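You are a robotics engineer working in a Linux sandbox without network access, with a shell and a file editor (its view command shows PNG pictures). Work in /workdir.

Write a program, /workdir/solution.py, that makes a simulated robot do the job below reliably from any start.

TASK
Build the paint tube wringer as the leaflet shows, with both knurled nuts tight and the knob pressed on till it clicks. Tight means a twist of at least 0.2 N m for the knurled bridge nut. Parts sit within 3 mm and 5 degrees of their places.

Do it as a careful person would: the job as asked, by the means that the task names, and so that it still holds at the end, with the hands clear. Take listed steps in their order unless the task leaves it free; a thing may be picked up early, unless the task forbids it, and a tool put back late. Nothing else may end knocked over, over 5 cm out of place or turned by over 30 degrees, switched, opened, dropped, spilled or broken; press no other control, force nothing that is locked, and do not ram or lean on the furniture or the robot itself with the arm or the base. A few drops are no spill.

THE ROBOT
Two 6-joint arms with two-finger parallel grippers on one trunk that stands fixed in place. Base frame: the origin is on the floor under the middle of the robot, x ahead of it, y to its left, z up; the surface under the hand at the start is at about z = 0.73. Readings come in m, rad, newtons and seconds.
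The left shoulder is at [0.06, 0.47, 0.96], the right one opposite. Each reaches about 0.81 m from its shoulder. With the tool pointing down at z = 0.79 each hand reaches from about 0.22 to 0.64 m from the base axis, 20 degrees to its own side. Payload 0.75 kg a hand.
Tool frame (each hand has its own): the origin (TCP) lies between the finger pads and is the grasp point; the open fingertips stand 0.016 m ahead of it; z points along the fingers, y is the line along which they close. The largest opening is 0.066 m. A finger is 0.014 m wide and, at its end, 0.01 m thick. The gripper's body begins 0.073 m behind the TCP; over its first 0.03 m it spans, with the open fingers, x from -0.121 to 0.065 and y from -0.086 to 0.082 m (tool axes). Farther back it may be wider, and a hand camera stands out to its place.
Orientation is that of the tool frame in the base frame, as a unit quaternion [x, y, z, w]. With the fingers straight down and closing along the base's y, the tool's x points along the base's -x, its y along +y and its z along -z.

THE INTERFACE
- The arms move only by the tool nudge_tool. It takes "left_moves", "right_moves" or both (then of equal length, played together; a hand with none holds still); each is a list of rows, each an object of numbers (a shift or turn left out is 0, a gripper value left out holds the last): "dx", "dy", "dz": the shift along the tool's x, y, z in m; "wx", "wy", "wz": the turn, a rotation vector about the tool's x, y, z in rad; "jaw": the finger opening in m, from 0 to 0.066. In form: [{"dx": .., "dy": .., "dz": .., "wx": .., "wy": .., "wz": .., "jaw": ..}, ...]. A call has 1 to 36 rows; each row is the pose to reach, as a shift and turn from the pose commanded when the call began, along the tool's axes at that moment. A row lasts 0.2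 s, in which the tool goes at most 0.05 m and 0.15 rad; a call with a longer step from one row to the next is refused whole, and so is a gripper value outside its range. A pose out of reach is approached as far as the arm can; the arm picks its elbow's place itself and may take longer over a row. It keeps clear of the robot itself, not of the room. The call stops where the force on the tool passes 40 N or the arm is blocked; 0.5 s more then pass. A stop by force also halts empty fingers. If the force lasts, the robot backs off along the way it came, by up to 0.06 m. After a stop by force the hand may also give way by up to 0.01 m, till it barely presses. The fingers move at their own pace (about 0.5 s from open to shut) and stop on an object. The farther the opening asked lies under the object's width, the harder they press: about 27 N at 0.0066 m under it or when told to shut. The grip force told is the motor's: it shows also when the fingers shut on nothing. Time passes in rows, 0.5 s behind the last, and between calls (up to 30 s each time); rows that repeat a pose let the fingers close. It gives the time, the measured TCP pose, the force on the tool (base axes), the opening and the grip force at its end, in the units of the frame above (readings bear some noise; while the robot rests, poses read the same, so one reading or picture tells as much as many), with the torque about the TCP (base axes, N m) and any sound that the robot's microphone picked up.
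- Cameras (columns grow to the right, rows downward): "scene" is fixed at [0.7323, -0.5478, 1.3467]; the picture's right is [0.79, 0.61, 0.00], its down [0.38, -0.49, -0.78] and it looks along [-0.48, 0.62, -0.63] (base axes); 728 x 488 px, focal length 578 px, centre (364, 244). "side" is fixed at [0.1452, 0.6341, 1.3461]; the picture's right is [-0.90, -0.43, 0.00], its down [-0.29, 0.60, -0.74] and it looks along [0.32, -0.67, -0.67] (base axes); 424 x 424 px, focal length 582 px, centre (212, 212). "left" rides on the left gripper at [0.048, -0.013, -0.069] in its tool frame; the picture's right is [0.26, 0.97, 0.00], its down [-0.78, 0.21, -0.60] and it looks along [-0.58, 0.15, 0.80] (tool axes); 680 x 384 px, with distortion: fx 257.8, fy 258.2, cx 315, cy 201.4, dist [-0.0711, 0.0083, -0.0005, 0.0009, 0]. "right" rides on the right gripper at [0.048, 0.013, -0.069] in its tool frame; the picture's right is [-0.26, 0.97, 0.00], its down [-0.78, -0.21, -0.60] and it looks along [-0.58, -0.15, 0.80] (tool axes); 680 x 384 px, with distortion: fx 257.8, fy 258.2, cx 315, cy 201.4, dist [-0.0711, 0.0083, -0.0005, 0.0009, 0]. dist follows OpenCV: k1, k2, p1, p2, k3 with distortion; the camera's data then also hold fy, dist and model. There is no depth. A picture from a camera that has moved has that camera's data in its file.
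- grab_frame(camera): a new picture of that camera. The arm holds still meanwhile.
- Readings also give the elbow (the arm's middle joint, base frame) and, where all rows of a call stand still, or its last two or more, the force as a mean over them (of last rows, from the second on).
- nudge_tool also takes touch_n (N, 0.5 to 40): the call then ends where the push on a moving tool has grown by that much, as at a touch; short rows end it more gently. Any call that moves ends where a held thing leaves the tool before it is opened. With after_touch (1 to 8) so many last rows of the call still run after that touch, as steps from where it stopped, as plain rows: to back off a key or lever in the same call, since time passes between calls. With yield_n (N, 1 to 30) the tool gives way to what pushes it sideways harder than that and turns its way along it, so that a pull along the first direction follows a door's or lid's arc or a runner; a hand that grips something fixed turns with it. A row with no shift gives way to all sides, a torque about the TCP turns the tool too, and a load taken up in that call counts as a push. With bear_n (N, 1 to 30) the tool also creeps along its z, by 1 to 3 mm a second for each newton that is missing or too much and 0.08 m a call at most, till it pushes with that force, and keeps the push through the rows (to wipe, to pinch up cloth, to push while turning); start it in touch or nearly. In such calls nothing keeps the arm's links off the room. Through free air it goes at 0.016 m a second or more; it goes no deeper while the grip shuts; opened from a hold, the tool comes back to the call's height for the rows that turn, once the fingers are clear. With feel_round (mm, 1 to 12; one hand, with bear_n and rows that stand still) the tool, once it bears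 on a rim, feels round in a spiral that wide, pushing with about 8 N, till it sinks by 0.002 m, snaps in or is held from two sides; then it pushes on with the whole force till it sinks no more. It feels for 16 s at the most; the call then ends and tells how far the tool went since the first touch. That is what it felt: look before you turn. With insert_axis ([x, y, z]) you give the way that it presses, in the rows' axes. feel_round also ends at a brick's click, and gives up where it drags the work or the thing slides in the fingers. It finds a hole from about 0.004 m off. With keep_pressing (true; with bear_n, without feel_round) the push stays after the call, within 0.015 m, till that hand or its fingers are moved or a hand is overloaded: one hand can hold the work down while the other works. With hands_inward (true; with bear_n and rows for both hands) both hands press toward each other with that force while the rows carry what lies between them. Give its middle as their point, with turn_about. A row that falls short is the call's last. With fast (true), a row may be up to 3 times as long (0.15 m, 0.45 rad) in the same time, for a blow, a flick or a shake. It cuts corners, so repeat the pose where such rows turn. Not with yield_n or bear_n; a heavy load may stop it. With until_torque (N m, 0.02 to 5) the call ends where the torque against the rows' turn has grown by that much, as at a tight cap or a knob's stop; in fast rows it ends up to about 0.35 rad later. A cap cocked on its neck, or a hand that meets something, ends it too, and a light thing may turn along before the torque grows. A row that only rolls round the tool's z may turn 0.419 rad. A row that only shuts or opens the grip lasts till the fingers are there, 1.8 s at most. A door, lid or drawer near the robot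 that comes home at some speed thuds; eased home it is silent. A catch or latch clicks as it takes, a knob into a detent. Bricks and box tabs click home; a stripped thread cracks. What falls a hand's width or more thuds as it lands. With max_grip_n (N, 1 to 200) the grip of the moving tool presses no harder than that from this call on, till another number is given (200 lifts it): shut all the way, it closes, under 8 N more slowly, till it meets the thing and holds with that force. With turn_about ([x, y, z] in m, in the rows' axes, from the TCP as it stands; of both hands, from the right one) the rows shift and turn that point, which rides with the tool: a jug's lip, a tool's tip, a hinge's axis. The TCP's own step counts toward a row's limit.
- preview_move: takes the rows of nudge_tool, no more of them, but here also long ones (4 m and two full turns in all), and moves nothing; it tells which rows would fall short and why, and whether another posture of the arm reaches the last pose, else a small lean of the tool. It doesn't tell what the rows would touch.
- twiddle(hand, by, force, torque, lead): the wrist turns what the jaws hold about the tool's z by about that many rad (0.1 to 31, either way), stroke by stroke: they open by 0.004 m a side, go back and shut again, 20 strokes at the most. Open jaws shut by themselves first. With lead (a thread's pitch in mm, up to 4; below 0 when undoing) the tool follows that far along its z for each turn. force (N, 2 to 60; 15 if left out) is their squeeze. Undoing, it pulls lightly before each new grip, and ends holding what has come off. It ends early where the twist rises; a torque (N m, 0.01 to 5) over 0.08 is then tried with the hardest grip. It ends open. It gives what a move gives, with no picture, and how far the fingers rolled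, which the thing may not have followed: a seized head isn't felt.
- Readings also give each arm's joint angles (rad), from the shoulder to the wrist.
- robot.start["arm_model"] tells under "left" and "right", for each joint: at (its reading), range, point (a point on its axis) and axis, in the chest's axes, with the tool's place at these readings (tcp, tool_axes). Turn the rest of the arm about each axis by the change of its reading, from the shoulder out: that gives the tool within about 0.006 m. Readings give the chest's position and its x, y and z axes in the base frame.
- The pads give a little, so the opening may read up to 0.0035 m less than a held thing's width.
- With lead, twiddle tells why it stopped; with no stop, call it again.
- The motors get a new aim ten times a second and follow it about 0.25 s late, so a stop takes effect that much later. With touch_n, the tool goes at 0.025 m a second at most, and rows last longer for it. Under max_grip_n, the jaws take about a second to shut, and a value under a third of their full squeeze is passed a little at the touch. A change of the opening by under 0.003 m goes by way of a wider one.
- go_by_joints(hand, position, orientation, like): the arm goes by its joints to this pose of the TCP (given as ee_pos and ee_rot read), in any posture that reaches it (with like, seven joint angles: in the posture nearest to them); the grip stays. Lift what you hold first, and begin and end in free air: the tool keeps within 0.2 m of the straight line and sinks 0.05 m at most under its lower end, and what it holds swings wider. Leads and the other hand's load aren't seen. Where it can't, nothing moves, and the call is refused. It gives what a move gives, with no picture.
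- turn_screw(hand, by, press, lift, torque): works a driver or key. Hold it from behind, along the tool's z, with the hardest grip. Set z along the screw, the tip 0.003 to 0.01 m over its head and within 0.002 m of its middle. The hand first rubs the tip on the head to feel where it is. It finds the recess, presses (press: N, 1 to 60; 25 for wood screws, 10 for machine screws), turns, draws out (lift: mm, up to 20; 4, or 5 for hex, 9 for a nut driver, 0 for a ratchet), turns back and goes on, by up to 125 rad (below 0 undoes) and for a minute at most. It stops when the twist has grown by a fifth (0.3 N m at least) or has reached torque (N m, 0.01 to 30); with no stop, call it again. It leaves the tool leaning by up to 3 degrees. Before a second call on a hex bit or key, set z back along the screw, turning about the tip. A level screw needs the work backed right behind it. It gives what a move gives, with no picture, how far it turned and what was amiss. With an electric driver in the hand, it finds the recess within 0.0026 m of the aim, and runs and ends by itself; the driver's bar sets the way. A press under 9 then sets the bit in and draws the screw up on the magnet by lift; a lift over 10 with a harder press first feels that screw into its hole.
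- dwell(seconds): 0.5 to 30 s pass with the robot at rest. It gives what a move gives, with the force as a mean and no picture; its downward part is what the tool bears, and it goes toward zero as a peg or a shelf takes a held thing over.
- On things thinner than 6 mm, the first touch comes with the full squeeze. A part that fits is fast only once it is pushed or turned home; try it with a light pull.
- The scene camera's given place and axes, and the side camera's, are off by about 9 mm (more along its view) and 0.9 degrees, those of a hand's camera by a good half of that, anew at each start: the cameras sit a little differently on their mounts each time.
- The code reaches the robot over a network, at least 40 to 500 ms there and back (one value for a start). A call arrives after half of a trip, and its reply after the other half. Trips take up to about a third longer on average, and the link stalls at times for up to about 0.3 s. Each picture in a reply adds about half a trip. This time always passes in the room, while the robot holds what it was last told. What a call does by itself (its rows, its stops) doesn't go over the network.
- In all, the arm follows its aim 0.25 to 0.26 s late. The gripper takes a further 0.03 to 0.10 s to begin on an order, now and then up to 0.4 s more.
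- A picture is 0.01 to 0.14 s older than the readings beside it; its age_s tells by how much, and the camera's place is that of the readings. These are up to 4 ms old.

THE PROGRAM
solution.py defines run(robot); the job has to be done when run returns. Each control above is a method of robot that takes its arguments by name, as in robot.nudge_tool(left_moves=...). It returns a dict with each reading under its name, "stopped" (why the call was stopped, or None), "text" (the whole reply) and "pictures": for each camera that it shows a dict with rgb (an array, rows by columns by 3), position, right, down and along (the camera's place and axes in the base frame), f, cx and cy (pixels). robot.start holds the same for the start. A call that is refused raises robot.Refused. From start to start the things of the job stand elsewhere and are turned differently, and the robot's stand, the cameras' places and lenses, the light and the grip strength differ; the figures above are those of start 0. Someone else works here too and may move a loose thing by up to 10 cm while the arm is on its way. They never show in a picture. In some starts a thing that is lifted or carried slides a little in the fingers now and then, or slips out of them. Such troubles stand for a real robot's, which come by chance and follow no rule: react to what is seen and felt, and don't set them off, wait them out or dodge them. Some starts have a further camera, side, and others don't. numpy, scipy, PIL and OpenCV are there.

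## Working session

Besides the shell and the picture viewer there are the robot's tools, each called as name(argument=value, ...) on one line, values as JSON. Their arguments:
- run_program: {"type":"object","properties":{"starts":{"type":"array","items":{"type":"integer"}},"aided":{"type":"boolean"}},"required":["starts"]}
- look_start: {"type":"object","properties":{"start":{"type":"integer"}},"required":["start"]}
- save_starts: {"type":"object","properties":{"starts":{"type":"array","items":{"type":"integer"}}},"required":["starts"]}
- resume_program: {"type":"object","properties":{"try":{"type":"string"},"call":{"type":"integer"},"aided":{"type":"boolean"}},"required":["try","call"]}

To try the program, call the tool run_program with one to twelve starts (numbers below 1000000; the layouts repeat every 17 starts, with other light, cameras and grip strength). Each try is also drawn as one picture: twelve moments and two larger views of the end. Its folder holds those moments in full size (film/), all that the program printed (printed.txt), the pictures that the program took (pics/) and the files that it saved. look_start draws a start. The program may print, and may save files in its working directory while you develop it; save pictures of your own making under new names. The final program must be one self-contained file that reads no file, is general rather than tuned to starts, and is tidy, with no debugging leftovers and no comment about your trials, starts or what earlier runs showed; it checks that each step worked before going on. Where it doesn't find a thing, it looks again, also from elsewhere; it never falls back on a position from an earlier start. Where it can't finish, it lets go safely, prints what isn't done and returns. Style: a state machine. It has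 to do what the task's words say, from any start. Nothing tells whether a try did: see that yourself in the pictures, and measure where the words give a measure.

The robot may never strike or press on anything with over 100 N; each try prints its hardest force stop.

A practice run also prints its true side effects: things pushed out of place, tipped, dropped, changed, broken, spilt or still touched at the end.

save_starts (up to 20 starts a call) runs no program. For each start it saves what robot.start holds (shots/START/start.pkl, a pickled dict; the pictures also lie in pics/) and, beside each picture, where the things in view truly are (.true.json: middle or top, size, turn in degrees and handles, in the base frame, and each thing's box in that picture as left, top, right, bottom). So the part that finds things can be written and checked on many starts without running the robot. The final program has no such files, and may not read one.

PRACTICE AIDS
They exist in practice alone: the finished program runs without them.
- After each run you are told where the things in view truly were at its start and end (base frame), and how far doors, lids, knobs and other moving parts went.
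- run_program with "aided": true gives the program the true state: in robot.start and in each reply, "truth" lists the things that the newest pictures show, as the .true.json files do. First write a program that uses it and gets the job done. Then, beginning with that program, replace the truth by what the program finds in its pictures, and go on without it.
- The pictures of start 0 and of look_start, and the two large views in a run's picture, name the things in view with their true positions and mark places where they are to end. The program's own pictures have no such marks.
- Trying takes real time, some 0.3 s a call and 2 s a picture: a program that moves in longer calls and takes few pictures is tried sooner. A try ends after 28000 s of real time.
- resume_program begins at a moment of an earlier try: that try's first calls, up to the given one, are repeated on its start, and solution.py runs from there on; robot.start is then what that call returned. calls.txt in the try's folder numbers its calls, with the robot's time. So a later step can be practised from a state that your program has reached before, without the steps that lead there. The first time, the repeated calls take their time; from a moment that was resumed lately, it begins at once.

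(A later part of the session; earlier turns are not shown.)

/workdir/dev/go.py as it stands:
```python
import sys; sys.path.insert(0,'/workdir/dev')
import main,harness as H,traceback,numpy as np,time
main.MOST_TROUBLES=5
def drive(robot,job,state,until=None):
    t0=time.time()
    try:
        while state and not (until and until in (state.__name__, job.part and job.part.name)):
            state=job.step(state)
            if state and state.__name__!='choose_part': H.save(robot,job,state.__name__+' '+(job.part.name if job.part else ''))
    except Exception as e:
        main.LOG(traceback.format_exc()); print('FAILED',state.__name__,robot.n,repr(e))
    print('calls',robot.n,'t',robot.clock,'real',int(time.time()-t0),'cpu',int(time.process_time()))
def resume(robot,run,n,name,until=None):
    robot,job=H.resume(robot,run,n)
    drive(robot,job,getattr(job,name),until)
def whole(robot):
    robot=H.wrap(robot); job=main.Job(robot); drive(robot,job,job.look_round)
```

```bash
cd /workdir && cat src/70_job*; cat dev/rs.sh; cat solution.py
```

```text
# ---------------------------------------------------------------------------------------------- the job

THREAD_START, LEAD, FEEL_HEIGHT = 6.3 * MM, 1 * MM / (2 * np.pi), 0.9 * MM
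APPROACH, CAUGHT, SKIDDED, SNAP_TRAVEL = 8 * MM, 3.5 * MM, 3.5 * MM, 2.5 * MM
WIGGLES = np.array([2, 3, 4, 4]) * MM
SEATED = np.array([0.8 * MM, 1.5 * MM, 0.6 * MM, 0.01, 0.01, 0.01])
ON_STUD = np.array([0.3 * MM, 0.3 * MM, 3 * MM, 0.005, 0.005, 1e-4])
NUDGES = np.array([[0, 0], [0, 0], [0.8, 0], [-0.8, 0], [0, 0.8], [0, -0.8]]) * MM
TIGHT, ROLL_FRICTION = 0.2, 0.06
KNURL, ASTRAY, SEAT_PLAY = 0.4 * MM, 2.2 * MM, 1.5 * MM
REGRIP_PLAY = np.array([0.9, 1.2, 1.6]) * MM
FIRM_STROKE = np.arange(11) * 0.06
LONGEST_SWING, MOST_TURNS, MOST_FIRM_STROKES = 14, 14, 12
MOST_TROUBLES = 12


def kit():
    """The parts in the leaflet's order."""
    def seat(rot, *place):
        return pose(rot, np.array(place) * MM)

    nut_level = CHEEK_TOP + BRIDGE_THICK
    return [Part("steel roller", STEEL_KIND, seat(ALONG_SHAFT, SLOT_X, 0, 38), EZ, 47 * MM),
            Part("brass roller", BRASS_KIND, seat(ALONG_SHAFT, SLOT_X, 0, 59.5), EZ, 26 * MM),
            Part("bridge", BRIDGE_KIND, seat(None, STUD_X - 10, 0, CHEEK_TOP), EZ, (STUD_TOP - CHEEK_TOP) * MM),
            Part("left nut", NUT_KIND, seat(None, STUD_X, STUD_Y, nut_level), EZ, (STUD_TOP - nut_level) * MM),
            Part("right nut", NUT_KIND, seat(None, STUD_X, -STUD_Y, nut_level), EZ, (STUD_TOP - nut_level) * MM),
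            Part("knob", KNOB_KIND, seat(ALONG_SHAFT, SLOT_X, -53.5, 38), -EY, 14.5 * MM)]


class Job:
    """The assembly as a state machine: each state is a method that gives the next state."""

    def __init__(self, robot):
        self.robot, self.parts = robot, kit()
        self.bench = self.part = self.turner = None
        self.calibrated = False
        self.troubles = 0

    def step(self, state):
        try:
            return state()
        except (Trouble, self.robot.Refused, np.linalg.LinAlgError) as trouble:
            print("Trouble:", trouble)
            LOG("TROUBLE", trouble)
            self.troubles += 1
            return self.recover if self.bench and self.troubles < MOST_TROUBLES else self.give_up

    # ------------------------------------------------------------------ states

    def look_round(self):
        bench = self.bench = self.bench or Bench(self.robot, self.parts)
        for arm in bench.arms:
            arm.reset_command()
        views = bench.calibrate(bench.right) + bench.calibrate(bench.left)
        self.calibrated = True
        bench.find_lost(views)
        return self.choose_part

    def choose_part(self):
        self.part = next((part for part in self.parts if not part.done), None)
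        if self.part is None:
            return self.finish
        return {NUT_KIND: self.start_nut, KNOB_KIND: self.press_on}.get(self.part.kind, self.lower_in)

    def lower_in(self):
        bench, part = self.bench, self.part
        if not self.sits(part):
            puts = choices(bench.arms, part.kind, part.kind.fine_grips, self.at(part.seat), bench.terrain(part), EZ)
            self.thread(part, self.take(part, puts), 0.0)
            self.leave(part)
        part.fitted = part.done = True
        return self.choose_part

    def start_nut(self):
        bench, nut = self.bench, self.part
        loose = [part for part in self.parts if part.kind is NUT_KIND and not part.fitted]
        for part, place in zip(loose, sorted((part.place for part in loose), key=self.nut_order)):
            part.place = place
        puts = turning_choices(bench.arms, self.at(nut.seat), bench.terrain(nut))
        if puts and self.sits(nut, nut.entry):
            put = min(puts.values(), key=lambda put: put.total)
            self.reach_for(nut, put)
        else:
            put = bench.fetch(nut, puts)
            self.thread(nut, nut.seat @ pose(rot_z(put.arc[0])), THREAD_START)
            put.arm.relax()
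            nut.arm, nut.place = None, self.at(raised(nut.seat, THREAD_START))
            if angle_between(put.arm.tool[:3, 2], put.tool[:3, 2]) > 0.05:
                self.grip_again(nut, put, THREAD_START, put.arc[0])
        self.turner, nut.fitted = put, True
        return self.run_nut_down

    def run_nut_down(self):
        """Long strokes, till the fingers slip round the seated nut. Least is the lowest that it may be by now."""
        nut, put = self.part, self.turner
        height = least = self.bench.misfit(nut)[0]
        angles, unseen, spent = put.arc[0] - put.arc, 0.0, 0.0
        LOG("arc", len(put.arc), np.degrees(np.arccos(-put.grip.tool[2, 2])))
        while spent < MOST_TURNS * 2 * np.pi:
            turned, slipped, _ = self.stroke(nut, put, angles, least)
            height, least, unseen, spent = height - LEAD * turned, least - LEAD * turned, unseen + turned, spent + max(turned, 1.0)
            if unseen > 6 or slipped or turned < angles[-1] or least < FEEL_HEIGHT:
                height, unseen = self.nut_height(nut, max(height, 0.0), put.arm), 0.0
                least = min(least, height)
            if slipped and height < SEAT_PLAY:
                return self.tighten_nut
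            self.grip_again(nut, put, height, put.arc[0])
        raise Trouble(f"the {nut.name} does not run down its stud")

    def tighten_nut(self):
        """Short, slow strokes with the hardest grip; longer ones would squeeze the fingers off the nut."""
        nut, put, twists = self.part, self.turner, []
        for _ in range(MOST_FIRM_STROKES):
            self.grip_again(nut, put, 0.0, put.arc.mean() + FIRM_STROKE.mean())
            _, slipped, twist = self.stroke(nut, put, FIRM_STROKE, 0.0, through=True)
            twists += [twist] * slipped
            if self.nut_height(nut, 0.0, put.arm) < SEAT_PLAY and is_tight(twists):
                nut.arm, nut.width, nut.held = put.arm, put.grip.width, inverse(put.arm.tool) @ self.at(nut.seat)
                self.leave(nut)
                nut.done = True
                return self.choose_part
        raise Trouble(f"the {nut.name} does not get tight")

    def press_on(self):
        bench, knob = self.bench, self.part
        if not (self.clicked() and self.sits(knob)):
            way_in = bench.frame.place[:3, :3] @ knob.way_in
            goal = shifted(self.at(knob.seat), way_in * 3 * MM)
            seat = self.take(knob, choices(bench.arms, KNOB_KIND, KNOB_KIND.fine_grips, goal, bench.terrain(knob), way_in))
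            bench.travel(knob.arm, knob.arm.pulled_in(self.tool_for(knob, seat, knob.way_in * 0.04 + EZ * 0.08)))
            self.check_both(knob)
            bench.sounds.clear()
            aim = self.thread(knob, seat, SNAP_TRAVEL)
            while not self.clicked():
                aim -= 1.5 * MM
                if aim < -16 * MM:
                    raise Trouble("the knob did not click")
                self.push(knob, seat, knob.way_in * aim)
                LOG("press", aim * 1e3, self.offset(knob, seat) * 1e3, knob.arm.force)
            self.leave(knob)
            if not self.clicked():
                raise Trouble("the knob came loose again")
        knob.fitted = knob.done = True
        return self.choose_part

    def recover(self):
        """Frees the hands, and finds the frame and every loose part anew."""
        bench = self.bench
        if not self.calibrated:
            return self.look_round
        for arm in bench.arms:
            if arm not in bench.parked:
                bench.withdraw(arm)
            load = bench.load_of(arm)
            if load is not None:
                if bench.frame.lost:
                    bench.relocate(bench.frame, arm)
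                bench.lay_down(load, {})
        for part in bench.things:
            part.fitted, part.lost = part.done, not part.done
        bench.find_lost()
        return self.choose_part

    def give_up(self):
        for arm in self.bench.arms if self.bench else ():
            with suppress(Trouble, self.robot.Refused):
                self.bench.withdraw(arm)
                if self.bench.load_of(arm):
                    self.bench.lay_down(self.bench.load_of(arm), {})
                self.bench.park(arm)
        print("Not done:", ", ".join(part.name for part in self.parts if not part.done) or "clearing the hands")

    def finish(self):
        for arm in self.bench.arms:
            self.bench.park(arm)
        print("The wringer is built.")

    # ------------------------------------------------------------------ putting parts in

    def at(self, seat):
        return self.bench.frame.place @ seat

    def sits(self, part, play=2.8 * MM):
        along, aside, tilt = self.bench.misfit(part)
        return abs(along) < play and aside < 2.8 * MM and tilt < 0.07

    def clicked(self):
        """Whether the knob's catch was last heard to take rather than to let go."""
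        heard = [sound for sound in self.bench.sounds if any(word in sound for word in ("snap", "click", "pop"))]
        return bool(heard) and "pop" not in heard[-1]

    def take(self, part, puts):
        """Fetches the part, and gives its seat turned as suits the hand."""
        frame = self.bench.frame.place
        put = self.bench.fetch(part, puts)
        return pose((inverse(frame) @ put.tool @ inverse(put.grip.shut))[:3, :3], part.seat[:3, 3])

    def tool_for(self, part, seat, offset):
        return self.at(shifted(seat, offset)) @ inverse(part.held)

    def offset(self, part, seat):
        """Where the held part is from its seat, in the frame's axes."""
        return (inverse(self.bench.frame.place) @ part.arm.tool @ part.held)[:3, 3] - seat[:3, 3]

    def check_both(self, part):
        view = part.arm.look()
        self.bench.measure_load(part, view)
        self.bench.measure_frame(view, part.arm)

    def push(self, part, seat, offset):
        part.arm.move(self.tool_for(part, seat, offset), speed=0.004, free=False)

    def slide(self, part, seat, end, nudge, aim):
        """Feeds the part toward its seat in steps, keeping it lined up, till it is at the end, stays behind or skids off.
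        Gives the aim reached."""
        arm, way_in, entry = part.arm, part.way_in, part.entry
        axis, guides = self.bench.frame.place[:3, :3] @ way_in, carry(part.held, part.kind.guides)
        slack, stuck_at, wiggles = 0.0, np.inf, []
        while True:
            offset = self.offset(part, seat)
            distance = offset @ way_in
            LOG("slide", aim * 1e3, offset * 1e3, arm.force)
            if distance > entry + MM:
                slack = np.clip(distance - aim, 0, CAUGHT)
            elif norm(sideways(offset, way_in)) > SKIDDED:
                return aim
            behind = distance - aim - slack
            if distance < stuck_at - 1.5 * MM:
                stuck_at, wiggles = distance, list(WIGGLES)
            if distance < end + 0.3 * MM or behind > CAUGHT and (distance < end + 1.5 * MM or not wiggles):
                return aim
            if behind > CAUGHT:
                LOG("  wiggle")
                arm.wiggle(wiggles.pop(0))
                aim -= MM
            else:
                close = -MM < distance - entry < 4.5 * MM
                if behind < CAUGHT / 2:
                    arm.settle(self.tool_for(part, seat, way_in * distance + nudge), guides, axis, (0.6 if close else 1.1) * MM, tries=1 + 2 * close)
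                aim -= 2 * MM if abs(distance - entry) < 6 * MM or behind > CAUGHT / 2 else 3.5 * MM
            self.push(part, seat, way_in * aim + nudge)

    def thread(self, part, seat, end):
        """Lines the held part up before its entry and slides it in till it is this far from its seat.
        Tries anew where it catches. Gives the aim reached."""
        arm, way_in, entry = part.arm, part.way_in, part.entry
        self.bench.travel(arm, arm.pulled_in(self.tool_for(part, seat, way_in * (entry + 0.024))))
        for nudge in NUDGES @ np.array([EX, np.cross(way_in, EX)]):
            arm.move(self.tool_for(part, seat, way_in * (entry + APPROACH + 0.005)), speed=0.006)
            self.check_both(part)
            arm.move(self.tool_for(part, seat, way_in * (entry + APPROACH) + nudge), speed=0.004)
            along = entry + APPROACH
            for _ in range(2):
                aim = self.slide(part, seat, end, nudge, along)
                self.check_both(part)
                along, aside, tilt = self.bench.misfit(part)
                LOG("threaded", self.offset(part, seat) * 1e3, np.degrees(tilt))
                if along - end < min(2.5 * MM, (entry - end) / 2) and aside < SKIDDED and tilt < 0.13:
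                    return aim
                if along > entry - 5 * MM or aside > 2.5 * MM or tilt > 0.13:
                    break
        raise Trouble(f"the {part.name} does not go into its place")

    def leave(self, part):
        """Lets go, and sees that the part sits in its place."""
        bench, arm = self.bench, part.arm
        bench.let_go(part)
        part.place, part.fitted = self.at(part.seat), True
        view = arm.look()
        bench.measure_frame(view, arm)
        part.place, score = fit(part.kind.shape, part.place, [view], SEATED, bench.solids(part), (5, 3))
        LOG("seated", part.name, gap(part.place, self.at(part.seat)), score)
        if score < 0.35 or not self.sits(part):
            raise Trouble(f"the {part.name} does not sit in its place")
        part.place = self.at(part.seat)

    # ------------------------------------------------------------------ nuts

    def nut_order(self, place):
        """A nut that is on the stud already comes first, else the one farther left."""
        return norm((place - self.at(self.part.seat))[:3, 3]) > 15 * MM, -place[1, 3]

    def stroke(self, nut, put, angles, height, through=False):
        """Turns the held nut clockwise about its stud, near its seat step by step. Fingers that slip ride up on the knurl,
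        which ends the stroke unless it is to go through. Gives the angle done, whether they slipped, and the most twist felt."""
        arm, axis = put.arm, self.at(nut.seat)
        closing = unit(sideways(arm.tool[:3, 1], EZ))
        axis = shifted(axis, closing * (closing @ (arm.tool - axis)[:3, 3]))
        start = inverse(axis) @ arm.tool
        tools = [axis @ pose(rot_z(-angle), -EZ * min(LEAD * angle, max(height, 0))) @ start for angle in angles]
        done, narrowest, slipped, twist, astray = 0, arm.opening, False, 0.0, False
        while done < len(angles) - 1 and not astray and (through or not slipped):
            goal = np.clip((height - LEAD * angles > FEEL_HEIGHT).sum() - 1, done + 1, done + LONGEST_SWING)
            arm.swing_round(tools, done, goal, wait=2)
            done, narrowest, twist = goal, min(narrowest, arm.opening), max(twist, arm.torque[2])
            astray = norm(gap(arm.tool, tools[done])[:2]) > ASTRAY
            slipped = bool(slipped or arm.opening > narrowest + KNURL or arm.torque[2] > TIGHT + ROLL_FRICTION)
            LOG("stroke", angles[done], (height - LEAD * angles[done]) * 1e3, gap(arm.tool, tools[done]), arm.opening * 1e3, arm.torque[2], slipped)
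        return angles[done], slipped, twist

    def nut_height(self, nut, guess, arm):
        view = arm.look()
        nut.place = self.at(raised(nut.seat, guess))
        self.bench.measure_frame(view, arm)
        if not self.bench.measure(nut, view, ON_STUD):
            raise Trouble(f"the {nut.name} is not on its stud")
        return self.bench.misfit(nut)[0]

    def reach_for(self, nut, put):
        """Brings the open hand down round a nut that is on its stud."""
        bench, arm, height = self.bench, put.arm, self.bench.misfit(nut)[0]
        bench.park(bench.other(arm))
        arm.set_jaws(put.grip.opening)
        bench.travel(arm, backed(raised(put.tool, height), HOVER))
        height = self.nut_height(nut, height, arm)
        arm.move(backed(self.at(raised(nut.seat, height) @ pose(rot_z(put.arc[0]))) @ put.grip.tool, 0.004), speed=0.008)
        self.grip_again(nut, put, height, put.arc[0])

    def grip_again(self, nut, put, height, angle):
        """Opens, swings to this angle of the arc and takes hold of the nut anew."""
        arm, arc = put.arm, put.arc
        arm.relax()
        arm.set_jaws(put.grip.opening)
        level = raised(self.at(nut.seat), max(1.5 * MM, height - MM))
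        here = arc[0] - (arc[0] + 0.3 - yaw_of(inverse(level) @ arm.tool @ inverse(put.grip.tool))) % (2 * np.pi) + 0.3
        tools = [level @ pose(rot_z(a)) @ put.grip.tool for a in np.linspace(here, angle, int(abs(angle - here) / ARC_STEP) + 2)]
        arm.swing_round(tools, 0, len(tools) - 1)
        middle = carry(inverse(put.grip.tool), [NUT_KIND.centre])
        if not any(arm.settle(tools[-1], middle, EZ, within, 2 * within, 3) for within in REGRIP_PLAY):
            raise Trouble(f"the hand cannot get round the {nut.name}")
        arm.set_jaws(0)
        if abs(arm.opening - put.grip.width) > 3 * MM:
            raise Trouble(f"the {nut.name} is not on its stud")
        arm.relax()


def is_tight(twists):
    """From the most twist felt in each stroke that slipped. It is read at rest, when some of it has eased, so a clear one
    counts soon and a bare one only after more strokes."""
    return any(len(twists) >= count and max(twists) > level for count, level in ((2, TIGHT + 2 * ROLL_FRICTION), (4, TIGHT + ROLL_FRICTION), (7, TIGHT)))


def run(robot):
    job = Job(robot)
    state = job.look_round
    while state:
        state = job.step(state)
#!/bin/bash
# rs.sh RUN N STATE [UNTIL] -> solution.py resumes there;  no args -> whole run
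if [ $# = 0 ]; then c="go.whole(robot)"; else c="go.resume(robot,'$1',$2,'$3','$4')"; fi
printf "import sys; sys.path.insert(0,'/workdir/dev')\nimport go\ndef run(robot):\n    $c\n" > /workdir/solution.py
import sys; sys.path.insert(0,'/workdir/dev')
import go
def run(robot):
    go.whole(robot)
```

```bash
cd /workdir && cat dev/go.py; grep -n -A6 "grab_frame" runs/042_start78/replies.txt | head -40; cat dev/t6.py; cat dev/t9.py
```

```text
import sys; sys.path.insert(0,'/workdir/dev')
import main,harness as H,traceback,numpy as np,time
main.MOST_TROUBLES=5
def drive(robot,job,state,until=None):
    t0=time.time()
    try:
        while state and not (until and until in (state.__name__, job.part and job.part.name)):
            state=job.step(state)
            if state and state.__name__!='choose_part': H.save(robot,job,state.__name__+' '+(job.part.name if job.part else ''))
    except Exception as e:
        main.LOG(traceback.format_exc()); print('FAILED',state.__name__,robot.n,repr(e))
    print('calls',robot.n,'t',robot.clock,'real',int(time.time()-t0),'cpu',int(time.process_time()))
def resume(robot,run,n,name,until=None):
    robot,job=H.resume(robot,run,n)
    drive(robot,job,getattr(job,name),until)
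def whole(robot):
    robot=H.wrap(robot); job=main.Job(robot); drive(robot,job,job.look_round)
5:5 grab_frame {'camera': 'right'} taken
6-6 nudge_tool {'right_moves': 15} clock: 15.8 | right_ee_pos: [0.4036, -0.0429, 0.9104] | right_contact_force: [-2.0, -1.1, 0.3] | right_mean force: [-1.87, -2.21, -0.22] | right_ft_torque: [-0.02, 0.02, -0.05] | right_gripper_width: 0.0659 | right_gripper_force: 0.1 | right_joint angles: [0.911, 0.773, 0.0, 0.874, -0.049, 1.51, -0.941] | right joints allow a turn about the tool's z of: [4.014, -2.094]
7:7 grab_frame {'camera': 'right'} taken
8-8 nudge_tool {'right_moves': 14} clock: 20.6 | right_ee_pos: [0.4123, -0.0561, 0.8762] | right_contact_force: [1.6, 1.6, -0.2] | right_mean force: [1.2, 1.34, 0.86] | right_ft_torque: [-0.04, 0.01, -0.02] | right_gripper_width: 0.0659 | right_gripper_force: 0.0 | right_joint angles: [0.894, 0.792, 0.0, 0.955, -0.079, 1.433, -1.838] | right joints allow a turn about the tool's z of: [4.887, -1.222]
9:9 grab_frame {'camera': 'right'} taken
10-10 nudge_tool {'right_moves': 26} clock: 27.8 | right_ee_pos: [0.3484, -0.0153, 0.8955] | right_contact_force: [-2.6, -5.1, -0.2] | right_mean force: [-2.2, -5.6, 0.11] | right_ft_torque: [0.0, 0.03, 0.02] | right_gripper_width: 0.0659 | right_gripper_force: 0.0 | right_joint angles: [1.155, 0.799, 0.0, 0.935, -0.417, 1.522, -0.468] | right joints allow a turn about the tool's z of: [3.491, -2.443]
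11:11 grab_frame {'camera': 'right'} taken
12-12 nudge_tool {'right_moves': 24} clock: 34.7 | right_ee_pos: [0.39, -0.0413, 0.8824] | right_contact_force: [-3.2, -5.0, -0.7] | right_mean force: [-3.78, -4.35, -0.6] | right_ft_torque: [0.01, -0.03, 0.0] | right_gripper_width: 0.0659 | right_gripper_force: 0.1 | right_joint angles: [0.85, 0.806, 0.0, 0.918, 0.178, 1.491, 0.19] | right joints allow a turn about the tool's z of: [2.793, -3.142]
13:13 grab_frame {'camera': 'right'} taken
14-14 nudge_tool {'right_moves': 19} clock: 40.5 | right_ee_pos: [0.3556, -0.0093, 0.8774] | right_contact_force: [-1.5, -1.2, 0.1] | right_mean force: [-0.45, -1.23, 0.05] | right_ft_torque: [-0.04, 0.02, 0.05] | right_gripper_width: 0.0659 | right_gripper_force: 0.1 | right_joint angles: [1.028, 0.808, 0.0, 0.923, -0.077, 1.447, 1.101] | right joints allow a turn about the tool's z of: [1.92, -4.014]
15:15 grab_frame {'camera': 'right'} taken
16-16 nudge_tool {'right_moves': 13} clock: 45.0 | right_ee_pos: [0.3813, 0.0196, 0.8823] | right_contact_force: [-3.7, -5.9, 0.2] | right_mean force: [-3.22, -5.17, -0.55] | right_ft_torque: [0.06, 0.04, 0.02] | right_gripper_width: 0.0659 | right_gripper_force: 0.0 | right_joint angles: [1.019, 0.829, 0.0, 0.873, -0.089, 1.307, 1.794] | right joints allow a turn about the tool's z of: [1.222, -4.712]
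17:17 grab_frame {'camera': 'right'} taken
18-18 nudge_tool {'right_moves': 18} clock: 50.5 | right_ee_pos: [0.3752, 0.0548, 0.8832] | right_contact_force: [0.2, -0.4, 1.7] | right_mean force: [-0.4, -0.66, 0.98] | right_ft_torque: [0.01, 0.0, -0.04] | right_gripper_width: 0.0659 | right_gripper_force: 0.0 | right_joint angles: [1.126, 0.817, 0.0, 0.942, -0.335, 1.112, 0.944] | right joints allow a turn about the tool's z of: [2.094, -3.84]
19:19 grab_frame {'camera': 'right'} taken
20-20 nudge_tool {'right_moves': 20} clock: 56.4 | right_ee_pos: [0.3731, -0.0247, 0.8791] | right_contact_force: [-1.6, -0.7, 0.3] | right_mean force: [-1.21, -0.37, 0.64] | right_ft_torque: [0.01, -0.02, -0.02] | right_gripper_width: 0.0659 | right_gripper_force: 0.0 | right_joint angles: [0.986, 0.785, 0.0, 0.958, -0.077, 1.426, 0.01] | right joints allow a turn about the tool's z of: [2.967, -2.967]
21:21 grab_frame {'camera': 'right'} taken
22-22 nudge_tool {'right_moves': 3} clock: 58.8 | right_ee_pos: [0.39, -0.0471, 0.8964] | right_contact_force: [3.3, 4.2, -0.8] | right_mean force: [3.48, 4.26, -0.32] | right_ft_torque: [0.06, 0.01, 0.0] | right_gripper_width: 0.0659 | right_gripper_force: 0.1 | right_joint angles: [0.937, 0.742, 0.0, 0.979, -0.079, 1.456, 0.017] | right joints allow a turn about the tool's z of: [2.967, -2.967]
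23:23 grab_frame {'camera': 'right'} taken
24-24 nudge_tool {'right_moves': 16} clock: 63.9 | right_ee_pos: [0.5184, -0.0804, 0.881] | right_contact_force: [-4.7, -4.3, -0.4] | right_mean force: [-4.6, -3.85, -0.57] | right_ft_torque: [-0.01, 0.01, -0.03] | right_gripper_width: 0.0659 | right_gripper_force: 0.0 | right_joint angles: [0.726, 0.843, 0.0, 0.859, -0.068, 1.237, -0.737] | right joints allow a turn about the tool's z of: [3.665, -2.269]
25:25 grab_frame {'camera': 'right'} taken
26-26 nudge_tool {'right_moves': 23} clock: 70.6 | right_ee_pos: [0.444, -0.0583, 0.8943] | right_contact_force: [4.3, 4.6, -0.8] | right_mean force: [4.36, 5.07, -0.18] | right_ft_torque: [-0.05, 0.03, 0.0] | right_gripper_width: 0.0659 | right_gripper_force: 0.0 | right_joint angles: [0.852, 0.752, 0.0, 0.974, -0.093, 1.328, 1.115] | right joints allow a turn about the tool's z of: [1.92, -4.189]
27:27 grab_frame {'camera': 'right'} taken
28-28 nudge_tool {'right_moves': 18} clock: 76.1 | right_ee_pos: [0.4442, 0.0985, 0.8816] | right_contact_force: [-1.5, -4.2, -0.4] | right_mean force: [-2.57, -4.01, 0.24] | right_ft_torque: [-0.07, 0.02, 0.03] | right_gripper_width: 0.0659 | right_gripper_force: 0.1 | right_joint angles: [1.002, 0.869, 0.0, 0.951, -0.15, 0.632, 0.429] | right joints allow a turn about the tool's z of: [2.618, -3.491]
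29:29 grab_frame {'camera': 'right'} taken
30-30 nudge_tool {'right_moves': 20} clock: 82.0 | right_ee_pos: [0.3219, 0.1356, 0.8918] | right_contact_force: [-0.6, -3.5, -1.0] | right_mean force: [-1.26, -3.61, 0.21] | right_ft_torque: [0.05, -0.03, 0.03] | right_gripper_width: 0.0659 | right_gripper_force: 0.0 | right_joint angles: [1.192, 0.857, 0.0, 0.867, -0.12, 0.909, 1.653] | right joints allow a turn about the tool's z of: [1.396, -4.712]
31:31 grab_frame {'camera': 'right'} taken
32-32 nudge_tool {'right_moves': 33} clock: 90.5 | right_ee_pos: [0.3242, -0.4622, 1.0073] | right_contact_force: [0.4, 1.3, -1.6] | right_mean force: [-0.08, 0.58, -1.56] | right_ft_torque: [0.0, -0.04, -0.06] | right_gripper_width: 0.0659 | right_gripper_force: 0.0 | right_joint angles: [0.084, -0.288, 0.0, 2.054, -0.073, 1.388, 0.052] | right joints allow a turn about the tool's z of: [2.967, -2.967]
33-33 nudge_tool {'left_moves': 13} clock: 94.2 | left_ee_pos: [0.4362, 0.2414, 0.9461] | left_contact_force: [-2.9, 3.3, -1.1] | left_mean force: [-3.09, 1.99, -0.39] | left_ft_torque: [-0.03, -0.06, 0.07] | left_gripper_width: 0.0659 | left_gripper_force: 0.0 | left_joint angles: [0.543, 0.328, 0.0, 1.51, 0.005, 1.316, 0.037] | left joints allow a turn about the tool's z of: [2.967, -2.967]
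34:34 grab_frame {'camera': 'left'} taken
35-35 nudge_tool {'left_moves': 15} clock: 99.0 | left_ee_pos: [0.4751, 0.2782, 0.9047] | left_contact_force: [-4.4, 0.8, -1.0] | left_mean force: [-2.59, 0.93, -0.07] | left_ft_torque: [0.05, -0.03, 0.0] | left_gripper_width: 0.0659 | left_gripper_force: 0.0 | left_joint angles: [0.414, 0.431, 0.0, 1.491, 0.047, 1.241, -0.916] | left joints allow a turn about the tool's z of: [2.094, -3.84]
36:36 grab_frame {'camera': 'left'} taken
37-37 nudge_tool {'left_moves': 13} clock: 103.7 | left_ee_pos: [0.5008, 0.2626, 0.8702] | left_contact_force: [-3.7, 1.7, -0.3] | left_mean force: [-4.18, 1.68, -0.17] | left_ft_torque: [-0.02, 0.01, 0.06] | left_gripper_width: 0.0659 | left_gripper_force: 0.1 | left_joint angles: [0.41, 0.579, 0.0, 1.365, 0.075, 1.232, -1.784] | left joints allow a turn about the tool's z of: [1.222, -4.712]
38:38 grab_frame {'camera': 'left'} taken
39-39 nudge_tool {'left_moves': 26} clock: 110.8 | left_ee_pos: [0.4542, 0.2201, 0.8788] | left_contact_force: [-2.3, 1.9, 0.8] | left_mean force: [-1.3, 1.22, -0.1] | left_ft_torque: [0.01, -0.04, -0.05] | left_gripper_width: 0.0659 | left_gripper_force: 0.1 | left_joint angles: [0.679, 0.557, 0.0, 1.401, -0.276, 1.312, -0.361] | left joints allow a turn about the tool's z of: [2.618, -3.316]
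40:40 grab_frame {'camera': 'left'} taken
41-41 nudge_tool {'left_moves': 16} clock: 116.0 | left_ee_pos: [0.4676, 0.2517, 0.8845] | left_contact_force: [-5.2, 2.2, 0.4] | left_mean force: [-5.0, 2.32, -0.17] | left_ft_torque: [-0.01, -0.02, 0.01] | left_gripper_width: 0.0659 | left_gripper_force: 0.1 | left_joint angles: [0.459, 0.812, 0.0, 0.965, 0.08, 1.834, -0.183] | left joints allow a turn about the tool's z of: [2.793, -3.142]
42:42 grab_frame {'camera': 'left'} taken
43-43 nudge_tool {'left_moves': 16} clock: 121.1 | left_ee_pos: [0.4886, 0.2673, 0.8926] | left_contact_force: [3.6, -1.7, 0.1] | left_mean force: [4.39, -1.31, -0.17] | left_ft_torque: [0.0, 0.02, -0.01] | left_gripper_width: 0.0659 | left_gripper_force: 0.1 | left_joint angles: [0.304, 0.529, 0.0, 1.412, 0.347, 1.288, 0.091] | left joints allow a turn about the tool's z of: [3.142, -2.967]
44:44 grab_frame {'camera': 'left'} taken
from data import *
import main
K=kit()
def assembled(idx): return Shape([b/MM for b in FRAME.bodies]+[carry(K[i].seat,b)/MM for i in idx for b in K[i].kind.shape.bodies],step=3)
def views(run,lo,hi):
    V=[]
    for f in sorted(glob.glob(f'/workdir/runs/{run}/views/*.pkl')):
        if lo<=int(f[-8:-4])<=hi: v=H.load(f); v.fingers=finger_mask(v,v.mount,v.opening); V.append(v)
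    return V
if __name__=='__main__':
  for run,lo,hi,st,n in (('042_start68',454,484,484,4),('042_start68',227,257,257,3),('042_start83',990,1018,1018,5),('042_start68',0,70,70,0)):
    job=H.load(sorted(glob.glob(f'/workdir/runs/{run}/state_{st}.pkl'))[0]); F=job.bench.frame.place; V=best_views(views(run,lo,hi),F[:3,3],[],7)
    riders=[(K[i].kind.shape,F@K[i].seat) for i in range(n)]
    print(run,lo,'bare',fit(FRAME,F,V,FLAT,(),(4,3))[1],cover(FRAME_KIND,F,V,()),'occl',fit(FRAME,F,V,FLAT,riders,(4,3))[1],cover(FRAME_KIND,F,V,riders),'asm',fit(assembled(range(2,n)),F,V,FLAT,(),(4,3))[1],'all',fit(assembled(range(n)),F,V,FLAT,(),(4,3))[1])
from ch import *
for run,V,off,wig in chains('bridge','BRIDGE'):
    h0=inverse(V[0][0].tool)@V[0][1]; o=''
    for v,g,p in V:
        g=v.tool@h0; sp=spread_about(v.tool,IN_FINGERS,g[:3,3])+spread_about(g,[0,0,0,0,.06,0],g[:3,3])
        R=[fit(BRIDGE,g@pose(None,[0,0,.0045])@pose(rot_y(a))@pose(None,[0,0,-.0045]),[v],sp,(),(12,6,3)) for a in (0,-.14,.14)]
        k=int(np.argmax([s for _,s in R])); o+=f' | log {np.degrees(turn_of((inverse(g)@p)[:3,:3])[1]):.0f} new {np.degrees(turn_of((inverse(g)@R[0][0])[:3,:3])[1]):.0f}:{R[0][1]:.2f} best {np.degrees(turn_of((inverse(g)@R[k][0])[:3,:3])[1]):.0f}:{R[k][1]:.2f}'
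    print(run[2],run[9:],'w',wig,f'{V[0][0].opening*1e3:.1f}',o)
```

```bash
cd /workdir; ls dev runs | head -150
```

```text
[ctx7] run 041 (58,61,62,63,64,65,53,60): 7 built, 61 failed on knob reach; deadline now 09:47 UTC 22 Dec
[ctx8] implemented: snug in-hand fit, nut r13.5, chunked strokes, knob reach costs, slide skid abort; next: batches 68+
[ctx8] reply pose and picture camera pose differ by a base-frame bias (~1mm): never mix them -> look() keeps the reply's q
dev:
__pycache__
arms.pkl
base.py
br.py
cam.py
ch.py
ch2.py
cr.py
cr2.py
cr3.py
data.py
dbg.py
det.py
e_tip.py
e_tq.py
e_tq2.py
exp.py
final.py
fm.py
fr.py
gk.py
go.py
grid.py
harness.py
kin.py
layouts.py
main.py
mo.py
mont.py
mos.py
nb.py
near.py
nh.py
ov.py
pa.py
pl.py
poses.pkl
rn.py
rn2.py
rs.sh
show.py
st.py
t1.py
t2.py
t3.py
t4.py
t5.py
t6.py
t7.py
t8.py
t9.py
th.py
tr.py
tw.py

runs:
002_start4
003_start4
004_start0
004_start11
004_start13
004_start15
004_start3
004_start5
005_start5
006_start13
006_start3
007_start3
008_start3
009_start3
010_start3
011_start3
012_start3
013_start3
014_start13
015_start13
016_start13
017_start13
018_start3
019_start19
019_start22
019_start24
019_start26
019_start27
019_start29
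020_start3
021_start5
022_start5
023_start5
024_start5
025_start5
026_start5
027_start11
027_start5
028_start11
029_start11
030_start11
031_start11
031_start3
031_start5
032_start3
033_start11
034_start11
035_start13
035_start16
035_start3
035_start4
035_start5
035_start8
036_start3
037_start11
038_start11
039_start34
039_start35
039_start39
039_start41
039_start44
039_start45
040_start39
041_start53
041_start58
041_start60
041_start61
041_start62
041_start63
041_start64
041_start65
042_start68
042_start69
042_start71
042_start72
042_start74
042_start76
042_start78
042_start83
042_start84
```

```bash
cd /workdir && grep -n -E "== state|TROUBLE|!!" runs/042_start78/log.txt | head -40; awk '/threaded/{n++} n>=4 && c<60 {print; c++}' runs/042_start78/log.txt | cut -c1-170
```

```text
26:65 == state 65 lower_in steel roller t=183.1
89:113 == state 113 lower_in brass roller t=284.9
142:157 == state 157 lower_in bridge t=351.2
183:191 == state 191 start_nut left nut t=413.8
352:333 TROUBLE the left nut does not go into its place
353:333 == state 333 recover left nut t=680.2
354:335 !! stops so far: 1 stopped in row 4 (left hand): the arm was blocked; the commanded pose is now the measured one
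355:335 TROUBLE stopped in row 4 (left hand): the arm was blocked; the commanded pose is now the measured one
356:335 == state 335 recover left nut t=684.2
357:336 !! stops so far: 1
358:337 !! stops so far: 2 stopped in row 4 (left hand): the arm was blocked; the commanded pose is now the measured one
359:337 TROUBLE stopped in row 4 (left hand): the arm was blocked; the commanded pose is now the measured one
360:337 == state 337 recover left nut t=687.2
361:338 !! stops so far: 2
362:339 !! stops so far: 3 stopped in row 4 (left hand): the arm was blocked; the commanded pose is now the measured one
363:339 TROUBLE stopped in row 4 (left hand): the arm was blocked; the commanded pose is now the measured one
364:339 == state 339 recover left nut t=690.2
365:340 !! stops so far: 3
366:341 !! stops so far: 4 stopped in row 4 (left hand): the arm was blocked; the commanded pose is now the measured one
367:341 TROUBLE stopped in row 4 (left hand): the arm was blocked; the commanded pose is now the measured one
368:341 == state 341 give_up left nut t=693.1
369:342 !! stops so far: 4
370:343 !! stops so far: 4
371:344 !! stops so far: 4
372:345 !! stops so far: 4
373:346 !! stops so far: 4
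374:347 !! stops so far: 4
375:348 !! stops so far: 4
376:349 !! stops so far: 4
377:350 !! stops so far: 4
240 threaded [0.559 -0.477 8.41] 0.417
242 load left nut [-0.1 0.0 0.4|0.2 0.2 0.0] 0.722 0.653 0.026
242 frame [-3.1 2.5 -0.1|0.0 -0.0 3.4] 0.631
243 slide 18.3 [-2.22 0.735 8.04] [7.8 -1.7 -11.8]
243   settle [2.25 -0.606 0] 2.33
244   settle [2.2 -0.403 -0.15] 2.23
245 slide 16.3 [-1.91 0.574 8.05] [-2.2 0.7 -3]
245   settle [1.94 -0.464 0] 1.99
246   settle [1.97 -0.35 0.0267] 2
247 slide 14.3 [-1.85 0.457 8.02] [-4.5 3.5 -0.3]
247   settle [1.87 -0.35 0] 1.9
248   settle [-0.675 0.665 -0.0337] 0.948
249 slide 12.3 [0.851 -0.752 7.87] [-2.9 2.5 4.3]
249   settle [-0.893 0.702 0] 1.14
250   settle [-0.981 0.749 0.00944] 1.23
251 slide 10.3 [0.993 -0.884 8.02] [-4.7 3.1 0.4]
251   settle [-1.04 0.826 0] 1.33
252   settle [-1.04 0.826 0] 1.33
253 slide 8.3 [1.09 -0.891 7.92] [-3 2.5 3.9]
253   settle [-1.14 0.827 0] 1.41
254   settle [-1.04 0.826 -0.0999] 1.33
255 slide 6.3 [0.993 -0.884 8.02] [-2.8 2.2 2.7]
255   settle [-1.04 0.826 0] 1.33
256   settle [-1.14 0.827 0.0999] 1.41
257 slide 4.3 [1.17 -0.941 7.8] [-2.6 2.2 7.2]
257   wiggle
259 slide 3.3 [1.23 -1.02 7.86] [-4 1.1 3.7]
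259   wiggle
261 slide 2.3 [1.52 -1.14 7.55] [-3.7 1.4 5.3]
262 load left nut [-0.0 -0.0 -0.7|-0.1 -0.0 -0.0] 0.717 0.724 0.026
262 frame [1.0 0.9 -0.1|0.0 -0.0 -0.5] 0.633
262 threaded [0.715 -0.459 8.61] 0.552
264 load left nut [-0.1 -0.0 0.3|0.1 0.2 0.0] 0.688 0.64 0.026
264 frame [-3.0 1.8 0.0|0.1 0.0 3.2] 0.585
265 slide 18.3 [-0.438 -0.243 8.18] [8.9 -5.3 -12.5]
265   settle [1.21 0.37 0] 1.26
266   settle [1.41 0.368 -0.0997] 1.45
267 slide 16.3 [-0.664 -0.0544 8.23] [-0.6 0 -6.3]
267   settle [1.45 0.205 0] 1.47
268   settle [1.33 0.239 -0.0171] 1.35
269 slide 14.3 [-0.51 -0.0696 8.18] [-1.2 -0.5 -1.3]
269   settle [1.3 0.204 0] 1.31
270   settle [1.12 0.215 -0.0701] 1.14
271 slide 12.3 [-0.35 -0.145 8.14] [-3.3 -0.3 1.6]
271   settle [1.13 0.263 0] 1.16
272   settle [1.06 0.32 -0.161] 1.11
273 slide 10.3 [0.325 -0.309 8.22] [-3.8 0.7 -0.7]
273   settle [0.441 0.356 0] 0.567
274 slide 8.3 [0.425 -0.317 8.32] [-6.1 2 1.7]
274   settle [0.34 0.354 0] 0.491
275 slide 6.3 [0.525 -0.328 8.32] [-7.6 2.3 2.1]
276 slide 4.3 [1.83 -0.252 8.3] [-7.5 2.4 2.9]
276   wiggle
278 slide 3.3 [4.74 -0.734 8.54] [-3.7 -0.2 -0.1]
279 load left nut [-0.1 0.1 0.1|-0.3 -0.1 -0.0] 0.755 0.737 0.0256
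279 frame [2.5 2.6 -0.1|0.0 -0.0 -2.5] 0.615
279 threaded [0.84 -0.59 8.59] 1.08
281 load left nut [-0.1 0.0 0.6|0.2 0.0 0.0] 0.724 0.726 0.0256
281 frame [-3.6 1.6 -0.0|0.0 0.0 4.3] 0.533
282 slide 18.3 [0.419 1.35 8.55] [12.3 -6.8 -14.5]
```

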